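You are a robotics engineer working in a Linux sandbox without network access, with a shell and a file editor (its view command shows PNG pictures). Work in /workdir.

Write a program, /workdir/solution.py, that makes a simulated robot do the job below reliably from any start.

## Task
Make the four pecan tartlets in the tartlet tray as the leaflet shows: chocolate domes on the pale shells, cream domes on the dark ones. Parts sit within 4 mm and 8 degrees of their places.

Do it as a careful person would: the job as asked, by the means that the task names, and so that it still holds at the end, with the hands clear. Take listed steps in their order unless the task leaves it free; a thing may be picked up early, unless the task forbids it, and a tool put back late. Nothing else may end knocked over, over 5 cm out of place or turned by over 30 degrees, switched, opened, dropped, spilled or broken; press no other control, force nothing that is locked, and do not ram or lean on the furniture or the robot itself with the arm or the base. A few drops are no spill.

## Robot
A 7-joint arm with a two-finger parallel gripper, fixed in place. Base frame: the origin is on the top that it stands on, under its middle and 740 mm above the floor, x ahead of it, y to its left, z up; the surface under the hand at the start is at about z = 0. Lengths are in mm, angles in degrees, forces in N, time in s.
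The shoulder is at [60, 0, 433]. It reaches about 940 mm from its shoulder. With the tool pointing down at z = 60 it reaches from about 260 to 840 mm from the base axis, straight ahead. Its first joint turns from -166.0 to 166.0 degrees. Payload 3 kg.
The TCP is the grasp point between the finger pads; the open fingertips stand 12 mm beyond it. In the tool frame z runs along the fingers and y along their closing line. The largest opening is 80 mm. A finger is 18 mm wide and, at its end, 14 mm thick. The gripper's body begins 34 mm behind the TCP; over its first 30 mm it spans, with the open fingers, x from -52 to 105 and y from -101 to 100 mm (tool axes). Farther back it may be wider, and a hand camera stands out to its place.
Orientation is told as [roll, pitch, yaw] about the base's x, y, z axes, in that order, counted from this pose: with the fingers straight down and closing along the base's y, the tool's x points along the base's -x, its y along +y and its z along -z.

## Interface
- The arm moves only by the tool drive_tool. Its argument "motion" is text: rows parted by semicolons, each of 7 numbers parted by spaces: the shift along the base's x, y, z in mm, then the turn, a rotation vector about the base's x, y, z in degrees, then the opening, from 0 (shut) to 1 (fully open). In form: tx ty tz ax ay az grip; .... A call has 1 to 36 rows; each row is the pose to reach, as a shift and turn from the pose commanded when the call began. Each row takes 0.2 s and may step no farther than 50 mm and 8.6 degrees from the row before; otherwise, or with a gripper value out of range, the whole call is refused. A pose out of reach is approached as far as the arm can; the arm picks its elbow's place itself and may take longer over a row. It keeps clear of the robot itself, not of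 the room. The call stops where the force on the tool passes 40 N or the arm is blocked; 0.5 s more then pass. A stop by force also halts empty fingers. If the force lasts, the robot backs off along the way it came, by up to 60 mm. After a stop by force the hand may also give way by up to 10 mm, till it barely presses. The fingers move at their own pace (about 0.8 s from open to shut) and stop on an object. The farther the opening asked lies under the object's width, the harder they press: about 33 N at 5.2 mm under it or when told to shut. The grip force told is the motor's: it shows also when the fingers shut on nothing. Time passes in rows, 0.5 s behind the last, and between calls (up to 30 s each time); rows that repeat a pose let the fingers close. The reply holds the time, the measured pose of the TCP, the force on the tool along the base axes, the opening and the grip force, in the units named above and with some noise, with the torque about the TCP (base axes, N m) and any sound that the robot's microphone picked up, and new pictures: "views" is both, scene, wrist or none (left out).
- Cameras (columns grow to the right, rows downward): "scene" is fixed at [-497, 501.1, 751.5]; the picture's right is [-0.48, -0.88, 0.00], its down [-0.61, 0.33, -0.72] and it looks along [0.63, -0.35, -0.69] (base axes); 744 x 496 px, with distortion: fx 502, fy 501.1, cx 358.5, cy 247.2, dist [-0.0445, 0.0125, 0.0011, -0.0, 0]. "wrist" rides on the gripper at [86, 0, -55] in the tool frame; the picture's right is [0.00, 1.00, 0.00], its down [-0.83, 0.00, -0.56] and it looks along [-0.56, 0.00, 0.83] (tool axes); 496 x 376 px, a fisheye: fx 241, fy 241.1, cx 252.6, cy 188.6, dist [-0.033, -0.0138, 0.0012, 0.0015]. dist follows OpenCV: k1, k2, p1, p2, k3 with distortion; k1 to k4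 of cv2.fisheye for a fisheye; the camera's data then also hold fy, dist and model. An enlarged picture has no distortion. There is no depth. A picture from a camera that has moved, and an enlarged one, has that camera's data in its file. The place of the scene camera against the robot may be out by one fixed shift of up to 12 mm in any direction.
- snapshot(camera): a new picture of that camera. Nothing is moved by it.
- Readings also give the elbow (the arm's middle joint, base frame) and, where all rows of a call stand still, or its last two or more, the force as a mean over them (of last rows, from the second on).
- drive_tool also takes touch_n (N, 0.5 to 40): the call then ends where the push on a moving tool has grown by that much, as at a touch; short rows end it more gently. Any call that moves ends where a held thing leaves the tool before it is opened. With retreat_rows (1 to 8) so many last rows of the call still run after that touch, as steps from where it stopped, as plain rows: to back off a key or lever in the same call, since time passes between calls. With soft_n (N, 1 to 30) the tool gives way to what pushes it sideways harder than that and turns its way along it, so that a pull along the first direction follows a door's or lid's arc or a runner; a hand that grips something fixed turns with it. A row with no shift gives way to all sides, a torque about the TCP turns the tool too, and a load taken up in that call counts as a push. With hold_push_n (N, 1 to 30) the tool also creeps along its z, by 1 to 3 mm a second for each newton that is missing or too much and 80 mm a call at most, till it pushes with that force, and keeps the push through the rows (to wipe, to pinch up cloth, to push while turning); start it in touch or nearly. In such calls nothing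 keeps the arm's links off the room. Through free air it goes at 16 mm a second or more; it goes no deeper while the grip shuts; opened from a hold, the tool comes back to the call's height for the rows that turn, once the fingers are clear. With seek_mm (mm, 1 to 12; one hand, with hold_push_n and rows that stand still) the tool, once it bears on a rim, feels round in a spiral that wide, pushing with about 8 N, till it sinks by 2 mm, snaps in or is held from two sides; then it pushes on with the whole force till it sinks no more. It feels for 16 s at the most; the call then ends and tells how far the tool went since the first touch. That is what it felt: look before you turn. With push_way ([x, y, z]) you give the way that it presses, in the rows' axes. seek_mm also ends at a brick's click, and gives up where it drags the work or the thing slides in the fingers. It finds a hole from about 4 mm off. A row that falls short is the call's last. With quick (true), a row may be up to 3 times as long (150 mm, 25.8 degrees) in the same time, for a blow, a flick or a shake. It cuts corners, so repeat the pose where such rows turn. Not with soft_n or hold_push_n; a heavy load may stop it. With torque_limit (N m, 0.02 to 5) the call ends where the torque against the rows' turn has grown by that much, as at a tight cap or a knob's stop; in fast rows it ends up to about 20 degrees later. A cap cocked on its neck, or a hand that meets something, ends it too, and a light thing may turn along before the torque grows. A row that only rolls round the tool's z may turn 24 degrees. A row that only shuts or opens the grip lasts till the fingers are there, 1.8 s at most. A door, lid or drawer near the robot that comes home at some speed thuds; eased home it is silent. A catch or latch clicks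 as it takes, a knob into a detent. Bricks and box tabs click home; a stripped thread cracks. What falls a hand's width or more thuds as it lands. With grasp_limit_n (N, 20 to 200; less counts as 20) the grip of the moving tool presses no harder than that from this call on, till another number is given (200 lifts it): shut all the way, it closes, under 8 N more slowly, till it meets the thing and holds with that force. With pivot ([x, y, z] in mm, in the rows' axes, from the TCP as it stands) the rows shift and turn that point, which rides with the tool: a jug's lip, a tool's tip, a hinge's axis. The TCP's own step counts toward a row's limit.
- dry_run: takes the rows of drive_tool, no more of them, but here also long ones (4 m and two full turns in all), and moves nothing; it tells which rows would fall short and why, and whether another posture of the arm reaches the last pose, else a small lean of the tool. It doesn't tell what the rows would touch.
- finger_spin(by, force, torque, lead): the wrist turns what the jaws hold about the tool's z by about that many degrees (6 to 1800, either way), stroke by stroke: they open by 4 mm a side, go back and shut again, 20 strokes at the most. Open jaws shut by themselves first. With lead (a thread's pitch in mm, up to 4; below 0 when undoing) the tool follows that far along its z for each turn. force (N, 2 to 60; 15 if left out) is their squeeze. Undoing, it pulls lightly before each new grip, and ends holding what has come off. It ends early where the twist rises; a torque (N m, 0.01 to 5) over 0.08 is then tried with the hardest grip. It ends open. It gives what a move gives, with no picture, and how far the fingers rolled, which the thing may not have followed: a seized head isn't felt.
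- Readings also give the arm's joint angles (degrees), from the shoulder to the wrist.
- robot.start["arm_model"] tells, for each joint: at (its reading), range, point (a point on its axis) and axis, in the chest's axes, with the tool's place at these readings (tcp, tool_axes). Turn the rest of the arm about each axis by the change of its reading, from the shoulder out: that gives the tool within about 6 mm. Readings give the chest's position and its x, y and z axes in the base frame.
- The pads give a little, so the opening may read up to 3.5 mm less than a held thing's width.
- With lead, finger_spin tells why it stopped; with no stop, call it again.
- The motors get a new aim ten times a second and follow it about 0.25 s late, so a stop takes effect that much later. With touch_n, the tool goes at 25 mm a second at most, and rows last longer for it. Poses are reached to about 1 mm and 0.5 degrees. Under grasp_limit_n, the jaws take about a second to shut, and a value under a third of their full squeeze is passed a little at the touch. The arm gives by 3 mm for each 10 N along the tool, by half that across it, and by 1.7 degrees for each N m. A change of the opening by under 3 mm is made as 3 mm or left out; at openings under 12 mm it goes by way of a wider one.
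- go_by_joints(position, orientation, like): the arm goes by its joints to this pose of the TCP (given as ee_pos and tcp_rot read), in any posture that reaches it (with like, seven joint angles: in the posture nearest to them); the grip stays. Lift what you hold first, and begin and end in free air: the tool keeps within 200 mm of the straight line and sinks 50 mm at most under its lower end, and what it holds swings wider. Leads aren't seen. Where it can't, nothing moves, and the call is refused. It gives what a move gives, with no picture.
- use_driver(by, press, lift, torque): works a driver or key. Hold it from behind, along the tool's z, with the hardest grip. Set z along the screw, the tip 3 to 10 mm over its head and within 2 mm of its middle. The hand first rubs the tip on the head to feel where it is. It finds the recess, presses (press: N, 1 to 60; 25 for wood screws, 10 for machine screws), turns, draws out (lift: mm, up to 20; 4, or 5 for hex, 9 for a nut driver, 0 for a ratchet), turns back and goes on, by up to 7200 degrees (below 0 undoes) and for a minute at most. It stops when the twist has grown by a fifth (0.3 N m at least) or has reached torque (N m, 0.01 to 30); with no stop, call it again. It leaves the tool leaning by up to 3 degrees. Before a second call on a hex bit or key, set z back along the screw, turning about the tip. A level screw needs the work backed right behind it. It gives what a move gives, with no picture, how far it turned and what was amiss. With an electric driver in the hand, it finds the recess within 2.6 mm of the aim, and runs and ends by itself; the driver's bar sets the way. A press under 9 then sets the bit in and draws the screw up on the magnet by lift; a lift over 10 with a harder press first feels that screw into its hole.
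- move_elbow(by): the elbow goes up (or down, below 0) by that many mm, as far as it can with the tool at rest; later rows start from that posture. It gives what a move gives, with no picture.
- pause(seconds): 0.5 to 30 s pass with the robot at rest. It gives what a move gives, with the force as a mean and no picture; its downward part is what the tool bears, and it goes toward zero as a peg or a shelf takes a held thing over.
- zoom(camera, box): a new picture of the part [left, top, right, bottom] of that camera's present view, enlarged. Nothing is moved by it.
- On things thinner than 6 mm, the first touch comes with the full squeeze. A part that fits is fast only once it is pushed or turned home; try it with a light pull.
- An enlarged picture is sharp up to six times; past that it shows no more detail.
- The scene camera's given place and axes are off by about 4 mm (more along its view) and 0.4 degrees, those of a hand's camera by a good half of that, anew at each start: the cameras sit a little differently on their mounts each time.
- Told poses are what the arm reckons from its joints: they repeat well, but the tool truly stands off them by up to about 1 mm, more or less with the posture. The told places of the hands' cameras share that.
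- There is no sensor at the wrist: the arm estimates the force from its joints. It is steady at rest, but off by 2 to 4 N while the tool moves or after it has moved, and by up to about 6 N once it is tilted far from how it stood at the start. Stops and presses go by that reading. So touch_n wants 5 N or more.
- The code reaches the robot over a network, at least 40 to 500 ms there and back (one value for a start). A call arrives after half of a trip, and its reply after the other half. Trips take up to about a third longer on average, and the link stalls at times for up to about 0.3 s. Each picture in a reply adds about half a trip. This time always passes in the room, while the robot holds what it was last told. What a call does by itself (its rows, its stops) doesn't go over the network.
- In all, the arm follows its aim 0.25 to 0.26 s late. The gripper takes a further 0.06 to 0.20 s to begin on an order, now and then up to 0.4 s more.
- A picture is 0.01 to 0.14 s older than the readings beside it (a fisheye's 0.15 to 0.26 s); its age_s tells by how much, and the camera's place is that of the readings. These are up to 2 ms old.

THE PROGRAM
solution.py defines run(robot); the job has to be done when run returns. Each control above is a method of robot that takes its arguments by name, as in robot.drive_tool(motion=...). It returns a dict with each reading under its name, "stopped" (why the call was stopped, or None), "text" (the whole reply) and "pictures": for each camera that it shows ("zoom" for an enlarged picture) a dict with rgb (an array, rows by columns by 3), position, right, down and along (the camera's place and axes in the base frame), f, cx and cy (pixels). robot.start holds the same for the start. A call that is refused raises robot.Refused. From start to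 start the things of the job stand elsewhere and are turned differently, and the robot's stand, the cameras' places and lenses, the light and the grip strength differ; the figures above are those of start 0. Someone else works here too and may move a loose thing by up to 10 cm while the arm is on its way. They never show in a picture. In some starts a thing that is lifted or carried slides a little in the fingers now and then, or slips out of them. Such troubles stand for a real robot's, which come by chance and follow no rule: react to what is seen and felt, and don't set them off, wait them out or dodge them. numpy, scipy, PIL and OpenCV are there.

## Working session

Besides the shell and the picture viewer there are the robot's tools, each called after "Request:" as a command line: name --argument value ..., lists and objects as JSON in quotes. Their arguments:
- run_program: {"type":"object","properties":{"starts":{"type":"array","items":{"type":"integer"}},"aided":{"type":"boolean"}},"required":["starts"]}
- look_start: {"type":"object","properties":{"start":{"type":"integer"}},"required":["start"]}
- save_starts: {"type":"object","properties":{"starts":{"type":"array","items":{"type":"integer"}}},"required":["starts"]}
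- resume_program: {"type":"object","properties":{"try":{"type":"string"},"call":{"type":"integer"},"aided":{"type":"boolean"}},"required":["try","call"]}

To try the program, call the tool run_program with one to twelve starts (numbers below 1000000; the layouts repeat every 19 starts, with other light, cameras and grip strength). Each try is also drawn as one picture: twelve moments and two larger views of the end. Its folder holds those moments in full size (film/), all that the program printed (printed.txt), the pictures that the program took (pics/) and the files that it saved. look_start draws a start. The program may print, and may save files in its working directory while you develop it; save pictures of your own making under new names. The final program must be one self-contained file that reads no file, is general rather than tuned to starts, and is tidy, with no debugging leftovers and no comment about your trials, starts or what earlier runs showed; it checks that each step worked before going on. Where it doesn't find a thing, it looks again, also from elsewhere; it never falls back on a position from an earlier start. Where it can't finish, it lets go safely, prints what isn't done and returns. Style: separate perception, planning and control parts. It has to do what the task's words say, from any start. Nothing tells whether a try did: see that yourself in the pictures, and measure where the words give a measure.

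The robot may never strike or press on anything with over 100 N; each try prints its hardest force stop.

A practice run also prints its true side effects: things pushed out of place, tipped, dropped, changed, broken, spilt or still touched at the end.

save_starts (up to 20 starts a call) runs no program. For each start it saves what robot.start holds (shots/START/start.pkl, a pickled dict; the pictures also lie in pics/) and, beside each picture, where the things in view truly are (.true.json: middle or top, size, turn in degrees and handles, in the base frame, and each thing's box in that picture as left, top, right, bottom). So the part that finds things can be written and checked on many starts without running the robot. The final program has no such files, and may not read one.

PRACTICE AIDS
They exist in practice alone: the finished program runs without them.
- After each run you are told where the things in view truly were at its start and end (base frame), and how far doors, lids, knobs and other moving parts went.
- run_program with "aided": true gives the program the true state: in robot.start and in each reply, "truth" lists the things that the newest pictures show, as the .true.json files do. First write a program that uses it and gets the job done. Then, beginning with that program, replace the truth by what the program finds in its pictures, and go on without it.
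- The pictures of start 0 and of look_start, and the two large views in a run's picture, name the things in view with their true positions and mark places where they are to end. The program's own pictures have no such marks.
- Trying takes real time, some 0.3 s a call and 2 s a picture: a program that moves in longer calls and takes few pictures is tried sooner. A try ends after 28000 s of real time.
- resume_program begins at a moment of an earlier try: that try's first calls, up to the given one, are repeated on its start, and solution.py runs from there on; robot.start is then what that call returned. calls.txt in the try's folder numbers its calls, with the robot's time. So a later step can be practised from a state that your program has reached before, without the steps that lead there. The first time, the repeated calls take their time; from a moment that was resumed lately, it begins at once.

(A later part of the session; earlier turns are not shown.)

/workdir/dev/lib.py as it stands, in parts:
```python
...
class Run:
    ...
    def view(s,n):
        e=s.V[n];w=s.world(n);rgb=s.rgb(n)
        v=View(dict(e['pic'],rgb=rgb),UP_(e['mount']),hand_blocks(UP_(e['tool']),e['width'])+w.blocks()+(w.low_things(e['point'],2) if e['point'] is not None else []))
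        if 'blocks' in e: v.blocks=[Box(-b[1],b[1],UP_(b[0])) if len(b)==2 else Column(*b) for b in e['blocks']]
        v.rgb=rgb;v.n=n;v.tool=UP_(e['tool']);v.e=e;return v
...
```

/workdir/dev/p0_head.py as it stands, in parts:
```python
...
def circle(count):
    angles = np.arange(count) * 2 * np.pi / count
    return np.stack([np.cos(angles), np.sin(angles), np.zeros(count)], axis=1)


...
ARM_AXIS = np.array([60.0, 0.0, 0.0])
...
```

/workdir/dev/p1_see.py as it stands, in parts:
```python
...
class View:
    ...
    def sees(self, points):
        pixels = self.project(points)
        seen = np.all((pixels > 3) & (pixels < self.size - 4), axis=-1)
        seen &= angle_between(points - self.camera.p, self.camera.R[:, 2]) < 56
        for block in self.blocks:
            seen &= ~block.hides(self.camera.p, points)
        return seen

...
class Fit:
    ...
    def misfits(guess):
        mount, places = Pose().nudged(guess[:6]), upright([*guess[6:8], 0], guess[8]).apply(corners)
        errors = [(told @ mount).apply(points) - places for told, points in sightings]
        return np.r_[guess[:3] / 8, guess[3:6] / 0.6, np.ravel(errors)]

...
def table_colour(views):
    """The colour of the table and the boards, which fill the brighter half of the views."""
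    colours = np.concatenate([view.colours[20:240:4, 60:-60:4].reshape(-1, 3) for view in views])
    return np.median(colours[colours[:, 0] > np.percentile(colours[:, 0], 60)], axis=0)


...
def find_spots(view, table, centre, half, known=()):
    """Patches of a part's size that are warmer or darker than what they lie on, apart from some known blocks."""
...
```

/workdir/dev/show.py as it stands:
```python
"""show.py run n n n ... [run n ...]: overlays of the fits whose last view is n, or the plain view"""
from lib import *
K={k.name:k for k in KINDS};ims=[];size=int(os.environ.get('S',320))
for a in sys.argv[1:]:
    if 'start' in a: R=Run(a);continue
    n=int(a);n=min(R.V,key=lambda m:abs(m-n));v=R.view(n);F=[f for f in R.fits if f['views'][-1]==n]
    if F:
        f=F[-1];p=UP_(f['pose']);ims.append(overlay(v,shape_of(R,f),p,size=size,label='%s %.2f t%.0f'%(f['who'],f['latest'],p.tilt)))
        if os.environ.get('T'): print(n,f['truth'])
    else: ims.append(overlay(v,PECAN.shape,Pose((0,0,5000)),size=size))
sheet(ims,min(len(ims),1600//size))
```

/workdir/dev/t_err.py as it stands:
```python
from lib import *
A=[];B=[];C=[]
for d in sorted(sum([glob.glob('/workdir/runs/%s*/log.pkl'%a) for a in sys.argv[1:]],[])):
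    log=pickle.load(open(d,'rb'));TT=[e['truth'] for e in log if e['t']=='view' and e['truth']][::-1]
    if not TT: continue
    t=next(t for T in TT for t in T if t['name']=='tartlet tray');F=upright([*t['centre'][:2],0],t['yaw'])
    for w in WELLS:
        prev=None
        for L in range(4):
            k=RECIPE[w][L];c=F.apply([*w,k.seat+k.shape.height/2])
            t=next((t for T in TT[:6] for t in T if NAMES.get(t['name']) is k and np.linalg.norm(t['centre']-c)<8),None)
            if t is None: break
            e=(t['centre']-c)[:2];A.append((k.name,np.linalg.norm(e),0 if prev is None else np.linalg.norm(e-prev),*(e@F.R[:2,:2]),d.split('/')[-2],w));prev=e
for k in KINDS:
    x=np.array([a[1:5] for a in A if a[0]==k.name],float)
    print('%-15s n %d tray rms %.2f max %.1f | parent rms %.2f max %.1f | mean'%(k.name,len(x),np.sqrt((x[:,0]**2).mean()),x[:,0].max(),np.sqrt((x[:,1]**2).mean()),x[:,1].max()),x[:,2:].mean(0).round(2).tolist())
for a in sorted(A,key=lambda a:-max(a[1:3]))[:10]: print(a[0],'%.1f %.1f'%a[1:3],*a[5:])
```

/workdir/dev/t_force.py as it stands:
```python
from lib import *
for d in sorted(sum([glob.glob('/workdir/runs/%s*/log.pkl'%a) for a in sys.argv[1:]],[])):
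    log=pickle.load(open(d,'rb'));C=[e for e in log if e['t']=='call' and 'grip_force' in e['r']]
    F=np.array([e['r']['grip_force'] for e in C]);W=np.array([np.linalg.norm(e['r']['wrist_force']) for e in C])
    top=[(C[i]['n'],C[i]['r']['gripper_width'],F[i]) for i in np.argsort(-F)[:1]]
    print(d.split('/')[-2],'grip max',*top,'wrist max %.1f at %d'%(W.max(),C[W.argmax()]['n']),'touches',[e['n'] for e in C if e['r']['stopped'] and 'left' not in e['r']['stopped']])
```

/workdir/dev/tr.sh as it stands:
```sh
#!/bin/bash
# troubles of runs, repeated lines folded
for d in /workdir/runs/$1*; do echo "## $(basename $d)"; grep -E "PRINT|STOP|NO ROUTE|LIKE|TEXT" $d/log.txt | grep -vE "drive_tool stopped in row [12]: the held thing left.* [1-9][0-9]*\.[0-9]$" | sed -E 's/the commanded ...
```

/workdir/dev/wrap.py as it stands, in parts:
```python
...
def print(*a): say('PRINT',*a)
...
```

```bash
cd /workdir; dev/tr.sh 043 110 12 | grep -v LIKE; cd dev; python t_force.py 043 | cut -c1-100; python t_err.py 043 | head -9
```

```text
## 043_start40
[594] NO ROUTE [-63.  33.   4. 160.   9. -13.  26.] [ 29.  28.  -0. 157.   0.  -6. -55.]
## 043_start41
[416] PRINT a chocolate dome sits 4.7 mm and 0 degrees off its place
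## 043_start42

## 043_start43

## 043_start44
[410] PRINT a chocolate dome sits 3.9 mm and 0 degrees off its place
## 043_start45
[297] STOP go_by_joints the held thing left the tool; [275.9, 436.3, 66.8] [0.1, 1.1, 0.9] 0.1
[302] PRINT a filling disc slipped out of the fingers
[611] STOP go_by_joints the held thing left the tool; [352.9, -101.7, 60.5] [0.8, 0.3, 1.2] 0.0
[614] PRINT a pecan half slipped out of the fingers
[635] STOP drive_tool stopped in row 8: the force on the tool changed by as much as was asked; th [361.0, -93.
[635] PRINT the fingers met something at a pecan half
[651] STOP drive_tool stopped in row 9: the force on the tool changed by as much as was asked; th [360.3, -97.
[651] PRINT the fingers met something at a pecan half
[667] STOP drive_tool stopped in row 11: the force on the tool changed by as much as was asked; t [361.4, -97.
## 043_start46

## 043_start47

## 043_start48
[164] PRINT found no way to take a dark shell (+3)
[181] PRINT a dark shell is not where it was seen
## 043_start54
[433] PRINT a chocolate dome sits 4.8 mm and 0 degrees off its place
[560] PRINT a cream dome sits 3.0 mm and 0 degrees off its place
[726] STOP go_by_joints the held thing left the tool; [325.1, -28.9, 57.8] [-2.2, 0.1, -0.5] 0.1
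[733] PRINT a pecan half slipped out of the fingers
[761] STOP go_by_joints the held thing left the tool; [256.9, -245.7, 56.0] [-2.1, 0.2, 0.2] 0.1
[768] PRINT a pecan half slipped out of the fingers
[808] PRINT a pecan half sits 3.5 mm and 0 degrees off its place
[883] PRINT a pecan half sits 3.5 mm and 1 degrees off its place
043_start40 grip max (66, 55.0, np.float64(3.3)) wrist max 4.0 at 456 touches []
043_start41 grip max (546, 31.4, np.float64(3.6)) wrist max 3.7 at 305 touches []
043_start42 grip max (559, 19.2, np.float64(5.0)) wrist max 5.3 at 500 touches []
043_start43 grip max (587, 19.0, np.float64(4.6)) wrist max 3.0 at 25 touches []
043_start44 grip max (587, 19.2, np.float64(4.7)) wrist max 3.9 at 587 touches []
043_start45 grip max (610, 19.1, np.float64(4.5)) wrist max 6.5 at 707 touches [635, 651, 667]
043_start46 grip max (606, 19.4, np.float64(4.2)) wrist max 4.6 at 279 touches []
043_start47 grip max (377, 41.8, np.float64(3.5)) wrist max 4.6 at 525 touches []
043_start48 grip max (142, 55.0, np.float64(4.1)) wrist max 5.0 at 105 touches []
043_start54 grip max (724, 19.1, np.float64(5.4)) wrist max 4.9 at 711 touches []
pale shell      n 20 tray rms 1.27 max 2.2 | parent rms 0.00 max 0.0 | mean [0.04, -0.33]
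dark shell      n 20 tray rms 1.20 max 2.2 | parent rms 0.00 max 0.0 | mean [0.26, -0.45]
filling disc    n 40 tray rms 1.44 max 3.2 | parent rms 1.06 max 2.0 | mean [-0.06, -0.26]
cream dome      n 20 tray rms 1.39 max 2.4 | parent rms 1.36 max 3.2 | mean [-0.02, -0.4]
chocolate dome  n 20 tray rms 1.36 max 3.0 | parent rms 1.52 max 4.2 | mean [-0.07, -0.04]
pecan half      n 30 tray rms 1.38 max 3.2 | parent rms 1.38 max 2.8 | mean [0.03, -0.37]
chocolate dome 2.2 4.2 043_start41 (-45, -34)
filling disc 3.2 1.4 043_start43 (45, 56)
pecan half 3.2 2.0 043_start45 (-45, 56)
```

```bash
cd /workdir; awk -F'[][]' '($2>=611 && $2<=690)' runs/043_start45/log.txt | cut -c1-150 | grep -v STOP; echo; awk -F'[][]' '($2>=158 && $2<=200)' runs/043_start48/log.txt | cut -c1-150; echo; grep -E "inspect.*(-45, -34)" runs/043_start41/log.txt | cut -c1-175
```

```text
[611] LIKE [ -16.   30.   -1.  149. -127.   -1. -164.] [-32.4, 32.6, -2.4, 149.4, -91.7, -0.6, -159.8]
[614] watch_load 1 sup 0.20/0.20 at [334.3 -13.8  63.3] tilt 1.6 d 1.1/1.5 F0.1
[614] PRINT a pecan half slipped out of the fingers
[625] locate 1 sup 0.80/0.80 at [360.9 -95.1   3.9] tilt 2.9 d 2.6/16.2 
[625] == grasps pecan half [361. -95.   6.] 164 [-53  36  13 156 -47  -6 -72] lean 15 w 20.4 cost 2.9
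[629] locate 2 sup 0.95/0.91 at [360.4 -95.6  10.2] tilt 177.8 d 5.8/2.2 
[629] == grasps pecan half [361. -95.   0.] 147 [-53  36  13 156 -47  -6 -72] lean 15 w 20.4 cost 3.0
[632] locate 3 sup 0.94/0.91 at [360.3 -95.6  10.2] tilt 177.8 d 0.4/2.2 
[634] locate 4 sup 0.91/0.84 at [360.1 -95.7  10.1] tilt 178.1 d 0.3/1.9 
[635] PRINT the fingers met something at a pecan half
[644] locate 1 sup 1.00/1.00 at [360.8 -95.2  12.2] tilt 177.4 d 3.0/2.6 err [-0.   0.8  2.2] T 180 dyaw 0.2 
[644] == grasps pecan half [361. -95.   0.] 177 [  32   41  -21  156   47   -7 -108] lean 22 w 20.4 cost 5.9
[648] locate 2 sup 1.00/1.00 at [360.4 -95.5  10.8] tilt 178.4 d 1.0/1.6 err [-0.5  0.6  0.8] T 180 dyaw 0.3 
[650] locate 3 sup 1.00/1.00 at [360.3 -95.5  10.7] tilt 178.5 d 0.7/1.5 err [-0.6  0.6  0.7] T 180 dyaw 0.3 
[651] PRINT the fingers met something at a pecan half
[660] locate 1 sup 1.00/1.00 at [361.  -95.5  12.2] tilt 179.2 d 3.2/0.8 err [0.  0.5 2.2] T 180 dyaw 0.2 
[660] == grasps pecan half [361. -95.   0.] 177 [-29  32   0 146  71  42   1] lean 42 w 20.4 cost 6.0
[664] locate 2 sup 1.00/1.00 at [361.3 -95.8  12.5] tilt 177.8 d 2.6/2.2 err [0.5 0.1 2.5] T 180 dyaw 0.1 
[666] locate 3 sup 1.00/1.00 at [361.6 -96.   12.3] tilt 179.3 d 2.3/0.7 err [ 0.6 -0.   2.3] T 180 dyaw 0.1 
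[673] GRIP True 19.8>19.7/1.2
[675] watch_load 1 sup 0.69/0.69 at [361.6 -97.2  43.2] tilt 3.4 d 1.7/3.5 err [-0.2  0.   1.2] T 179 dyaw 0.7 F0.5
[675] seatings [ 116.6 -480.4    0. ] 5 [-62  54 -22  99  18  73 -12] cost 0.2
[680] watch_load 1 sup 0.68/0.68 at [ 117.4 -479.7   39.9] tilt 4.7 d 0.5/1.3 err [ 0.4 -0.3  1.8] T 179 dyaw 0.7 F0.9

[159] tray sup 1.00 share 0.73 [ 440.6 -289.    -0.1] -0.4
[160] search_stack 1 sup 0.82/0.82 at [ 396.1 -316.9   11.8] tilt 15.2 d 6.0/15.3 
[164] locate 1 sup 0.87/0.87 at [ 396.2 -316.4    9.6] tilt 15.1 d 2.3/0.3 
[164] == grasps dark shell [ 396. -316.   10.] 0
[164] == grasps dark shell [ 396. -316.   10.] 0
[164] == grasps dark shell [ 396. -316.   10.] 0
[164] == grasps dark shell [ 396. -316.   10.] 0
[164] PRINT found no way to take a dark shell
[168] locate 1 sup 0.90/0.90 at [ 402.6 -316.    10.6] tilt 24.1 d 6.5/17.4 
[168] == grasps dark shell [ 403. -316.   11.] 0
[168] == grasps dark shell [ 403. -316.   11.] 0
[168] == grasps dark shell [ 403. -316.   11.] 0
[168] == grasps dark shell [ 403. -316.   11.] 0
[168] PRINT found no way to take a dark shell
[172] locate 1 sup 0.75/0.75 at [ 402.9 -317.2   11.7] tilt 23.4 d 1.6/0.8 
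[172] == grasps dark shell [ 403. -317.   12.] 0
[172] == grasps dark shell [ 403. -317.   12.] 0
[172] == grasps dark shell [ 403. -317.   12.] 0
[172] == grasps dark shell [ 403. -317.   12.] 0
[172] PRINT found no way to take a dark shell
[177] locate 1 sup 0.85/0.85 at [ 402.2 -316.9    9.7] tilt 23.5 d 2.1/0.3 
[177] == grasps dark shell [ 402. -317.   10.] 0
[177] == grasps dark shell [ 402. -317.   10.] 0
[177] == grasps dark shell [ 402. -317.   10.] 0
[177] == grasps dark shell [ 402. -317.   10.] 0
[177] PRINT found no way to take a dark shell
[181] locate 1 sup 0.74/0.74 at [ 398.8 -319.4    7.1] tilt 12.7 d 5.0/17.8 
[181] PRINT a dark shell is not where it was seen
[190] tray sup 1.00 share 0.73 [ 440.9 -288.7   -0.2] -0.4
[191] search_stack 1 sup 0.82/0.82 at [ 396.1 -320.6   10. ] tilt 1.3 d 2.7/1.3 
[194] tray sup 1.00 share 0.70 [ 440.9 -289.2    0.1] -0.4
[195] search_stack 1 sup 0.95/0.95 at [ 397.9 -232.4    9.6] tilt 0.2 d 2.5/0.2 err [-0.   0.5  2.1] T 0  
[198] tray sup 1.00 share 0.33 [ 440.5 -289.1    0.3] -0.3
[199] search_stack 1 sup 0.95/0.95 at [ 485.1 -233.2   12.1] tilt 0.3 d 1.3/0.3 

[119] inspect 1 sup 0.97/0.97 at [201.6 189.6   9.3] tilt 2.2 d 2.5/2.2 err [-1.5  0.9  1.8] T 0  off [-0.7 -1.2  1.8]  pale shell (-45, -34) 
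[268] inspect 1 sup 0.99/0.99 at [201.6 190.9  12.6] tilt 0.6 d 2.0/0.6 err [-1.5  0.9  1.1] T 0  off [-1.9 -1.2  1.1]  filling disc (-45, -34) 
[412] inspect 1 sup 1.00/1.00 at [204.4 192.1  27.5] tilt 2.6 d 3.4/2.6 err [-0.4  0.5  1.5] T 0  off [-3.7  1.9  1.5]  chocolate dome (-45, -34) 
[416] inspect 2 sup 0.90/0.79 at [204.7 192.2  29.1] tilt 3.3 d 4.5/3.3 err [-0.   0.6  3.1] T 0  off [-4.4  1.7  3.1]  chocolate dome (-45, -34) 
[446] inspect 1 sup 1.00/1.00 at [200.3 188.3  27.1] tilt 4.3 d 1.7/4.3 err [-0.4  0.9  1.1] T 0  off [-0.  -2.1  1.1]  chocolate dome (-45, -34) 
[594] inspect 1 sup 1.00/1.00 at [201.  189.8  45. ] tilt 1.5 d 1.7/1.5 err [-1.   0.9  1. ] T 0 dyaw -0.3 off [-0.7 -1.5  1. ] yaw -0.0 pecan half (-45, -34) 
[680] inspect 1 sup 0.98/0.98 at [200.9 189.8  45.4] tilt 3.4 d 2.6/3.5 err [-1.3  1.   1.4] T 0 dyaw -0.6 off [-0.8 -2.   1.4] yaw -0.4 pecan half (-45, -34) 
```

```bash
cd /workdir/dev; S=240 python show.py 043_start45 622 667
```

```text
(no output)
```

View /tmp/a.png

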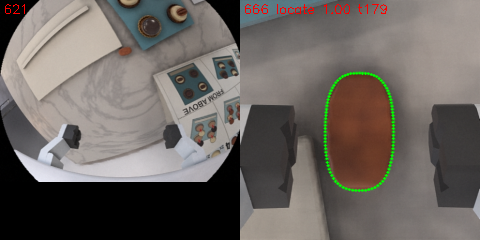

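```bash
cd /workdir; awk -F'[][]' '($2>=140 && $2<=160) || ($2>=199 && $2<=225)' runs/043_start48/log.txt | cut -c1-150; grep -E "^\[(635|651|667)\] STOP" runs/043_start45/log.txt | cut -c95-200; cd dev; python - <<'EOF'
from lib import *
R=Run('043_start45')
for n in(625,644):
    print([(t['name'],t['centre'],t.get('yaw'),t.get('size')) for t in R.V[n]['truth'] if np.linalg.norm(np.subtract(t['centre'],[361,-95,5]))<200 and ('board' in t['name'] or 'pecan half' in t['name'] or 'tray' in t['name'])])
R=Run('043_start48')
for n in sorted(R.V):
    if 144<n<200: print(n,R.V[n]['stack'][-3:],[(k,np.int32(p[0]).tolist()) for k,p in R.V[n]['loose'] if 'shell' in k],[t['centre'] for t in R.V[n]['truth'] if 'cocoa' in t['name']])
EOF
```

```text
[140] watch_load 1 sup 0.97/0.97 at [ 485.9 -232.9   42. ] tilt 0.6 d 0.2/0.3 err [-1.1  0.2  0.5] T 0  F3.7
[141] tray sup 1.00 share 0.24 [ 440.3 -288.9    0.1] -0.4
[149] tray sup 1.00 share 0.45 [ 440.3 -289.1    0.1] -0.4
[150] inspect 1 sup 1.00/1.00 at [ 485.  -233.3    8.6] tilt 0.3 d 1.2/0.3 err [-1.   0.7  1.1] T 0  off [-0.6  0.1  1.1]  pale shell (45, 56) 
[159] tray sup 1.00 share 0.73 [ 440.6 -289.    -0.1] -0.4
[160] search_stack 1 sup 0.82/0.82 at [ 396.1 -316.9   11.8] tilt 15.2 d 6.0/15.3 
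[199] search_stack 1 sup 0.95/0.95 at [ 485.1 -233.2   12.1] tilt 0.3 d 1.3/0.3 
[222] locate 1 sup 1.00/1.00 at [ 794.8 -295.3    6.9] tilt 1.3 d 3.9/1.3 err [-1.   0.6  0.4] T 0  
[222] == grasps dark shell [ 795. -295.    6.] 299 [-27  71   7  63   0  32 -27] lean 15 w 57 cost 2.1
[225] locate 2 sup 1.00/1.00 at [ 794.6 -295.3    7.1] tilt 1.3 d 1.2/1.3 err [-1.2  0.7  0.6] T 0  
 th [361.0, -93.8, 20.3] [2.0, -0.1, 4.1] 0.0
 th [360.3, -97.2, 18.5] [-0.4, 0.7, 1.5] 0.1
; t [361.4, -97.0, 17.9] [3.2, -0.5, 3.7] 0.0
[('tartlet tray', [274.0, 28.0, 8.0], -87.0, [180.0, 202.0, 15.0]), ('pecan half', [242.0, -19.0, 49.0], -87.0, [33.0, 20.0, 10.0]), ('pecan half', [327.0, 79.0, 49.0], -86.0, [33.0, 20.0, 10.0])]
[('tartlet tray', [274.0, 28.0, 8.0], -87.0, [180.0, 202.0, 15.0]), ('pecan half', [242.0, -19.0, 49.0], -87.0, [33.0, 20.0, 10.0]), ('pecan half', [327.0, 79.0, 49.0], -86.0, [33.0, 20.0, 10.0]), ('pecan half', [361.0, -96.0, 5.0], 77.0, [33.0, 20.0, 10.0])]
149 ['check_tray', 'of_tray', 'wide'] [('pale shell', [485, -233, 7])] [[398.0, -233.0, 17.0], [796.0, -296.0, 16.0]]
150 ['add_layer', 'inspect', 'of_part'] [('pale shell', [485, -233, 7])] [[398.0, -233.0, 17.0], [796.0, -296.0, 16.0]]
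153 ['search', 'search_near', 'wide'] [] [[398.0, -233.0, 17.0], [796.0, -296.0, 16.0]]
156 ['search', 'search_near', 'wide'] [] [[398.0, -233.0, 17.0], [796.0, -296.0, 16.0]]
159 ['check_tray', 'of_tray', 'wide'] [] [[398.0, -233.0, 17.0], [796.0, -296.0, 16.0]]
160 ['search', 'search_stack', 'of_part'] [] [[398.0, -233.0, 17.0], [796.0, -296.0, 16.0]]
163 ['pick', 'confirm', 'wide'] [('dark shell', [396, -316, 11])] [[398.0, -233.0, 17.0], [796.0, -296.0, 16.0]]
164 ['pick', 'confirm', 'of_part'] [('dark shell', [396, -316, 11])] [[398.0, -233.0, 17.0], [796.0, -296.0, 16.0]]
167 ['pick', 'confirm', 'wide'] [('dark shell', [396, -316, 9])] [[398.0, -233.0, 17.0], [796.0, -296.0, 16.0]]
168 ['pick', 'confirm', 'of_part'] [('dark shell', [396, -316, 9])] [[398.0, -233.0, 17.0], [796.0, -296.0, 16.0]]
171 ['pick', 'confirm', 'wide'] [('dark shell', [402, -316, 10])] [[398.0, -233.0, 17.0], [796.0, -296.0, 16.0]]
172 ['pick', 'confirm', 'of_part'] [('dark shell', [402, -316, 10])] [[398.0, -233.0, 17.0], [796.0, -296.0, 16.0]]
176 ['pick', 'confirm', 'wide'] [('dark shell', [402, -317, 11])] [[398.0, -233.0, 17.0], [796.0, -296.0, 16.0]]
177 ['pick', 'confirm', 'of_part'] [('dark shell', [402, -317, 11])] [[398.0, -233.0, 17.0], [796.0, -296.0, 16.0]]
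180 ['pick', 'confirm', 'wide'] [('dark shell', [402, -316, 9])] [[398.0, -233.0, 17.0], [796.0, -296.0, 16.0]]
181 ['pick', 'confirm', 'of_part'] [('dark shell', [402, -316, 9])] [[398.0, -233.0, 17.0], [796.0, -296.0, 16.0]]
184 ['search', 'search_near', 'wide'] [] [[398.0, -233.0, 17.0], [796.0, -296.0, 16.0]]
187 ['search', 'search_near', 'wide'] [] [[398.0, -233.0, 17.0], [796.0, -296.0, 16.0]]
190 ['check_tray', 'of_tray', 'wide'] [] [[398.0, -233.0, 17.0], [796.0, -296.0, 16.0]]
191 ['search', 'search_stack', 'of_part'] [] [[398.0, -233.0, 17.0], [796.0, -296.0, 16.0]]
194 ['check_tray', 'of_tray', 'wide'] [] [[398.0, -233.0, 17.0], [796.0, -296.0, 16.0]]
195 ['search', 'search_stack', 'of_part'] [] [[398.0, -233.0, 17.0], [796.0, -296.0, 16.0]]
198 ['check_tray', 'of_tray', 'wide'] [] [[398.0, -233.0, 17.0], [796.0, -296.0, 16.0]]
199 ['search', 'search_stack', 'of_part'] [] [[398.0, -233.0, 17.0], [796.0, -296.0, 16.0]]
```

```bash
cd /workdir/dev; python - <<'EOF'
from lib import *
R=Run('043_start48');prev=None
for n in sorted(R.V):
    cur=sorted((k[:4],np.int32(p[0][:2]//20*20).tolist()) for k,p in R.V[n]['loose'] if 'shell' in k)
    if n<150 and cur!=prev: print(n,R.V[n]['stack'][-3:],cur)
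    prev=cur
ns=[n for n in sorted(R.V) if n<21];print(ns)
views=[R.view(n) for n in ns];table=table_colour(views)
for v in views:
    print(v.n,bool(v.sees(np.array([796,-296,15.])+40*circle(8)).all()),[(np.int32(s.place).tolist(),s.misfits.round(0).tolist()) for s in find_spots(v,table,ARM_AXIS,960) if np.linalg.norm(s.place[:2]-[796,-296])<40])
EOF
head -3 ../runs/043_start48/log.txt | cut -c1-120; grep -h SURVEY ../runs/04[123]*/log.txt | awk '{print $NF}' | sort | uniq -c
```

```text
4 ['f', 'first_survey', 'wide'] []
23 ['calibrate', 'of_tray', 'wide'] [('dark', [760, -420]), ('dark', [780, -320]), ('pale', [580, -80]), ('pale', [680, -40])]
39 ['pick', 'confirm', 'of_part'] [('dark', [760, -420]), ('pale', [580, -80]), ('pale', [680, -40])]
57 ['pick', 'watch_load', 'of_part'] [('pale', [580, -80]), ('pale', [680, -40])]
73 ['check_tray', 'of_tray', 'wide'] [('dark', [380, -240]), ('pale', [580, -80]), ('pale', [680, -40])]
77 ['pick', 'confirm', 'wide'] [('pale', [580, -80]), ('pale', [680, -40])]
94 ['pick', 'watch_load', 'of_part'] [('pale', [680, -40])]
106 ['check_tray', 'of_tray', 'wide'] [('pale', [380, -340]), ('pale', [680, -40])]
110 ['pick', 'confirm', 'wide'] [('pale', [680, -40])]
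137 ['pick', 'watch_load', 'of_part'] []
149 ['check_tray', 'of_tray', 'wide'] [('pale', [480, -240])]
[4, 7, 10, 13, 16, 19]
4 False []
7 False []
10 False []
13 True [([796, -302, 15], [74.0, 0.0, 30.0, 111.0, 24.0, 69.0])]
16 False []
19 False []
[19] SURVEY tray [ 437.4 -289.     0. ] -0.4 mount [0. 0. 0.] loose 16
[34] tray sup 1.00 share 0.92 [ 440.4 -288.9   -0.1] -0.4
[34] MOUNT [2.37, 1.12, -2.58, -0.25, 0.01, -0.0]
     28 16
```

```bash
cd /workdir && wc -l dev/p*.py && cat dev/build.sh
```

```text
   343 dev/p0_head.py
   398 dev/p1_see.py
   591 dev/p2_plan.py
   663 dev/p3_job.py
    20 dev/plate.py
  2015 total
#!/bin/bash
cd /workdir
if [ "$1" = final ]; then cat dev/p[0-3]_*.py > solution.py; else cat dev/p[0-3]_*.py dev/wrap.py $1 > solution.py; fi
python -m py_compile solution.py
```

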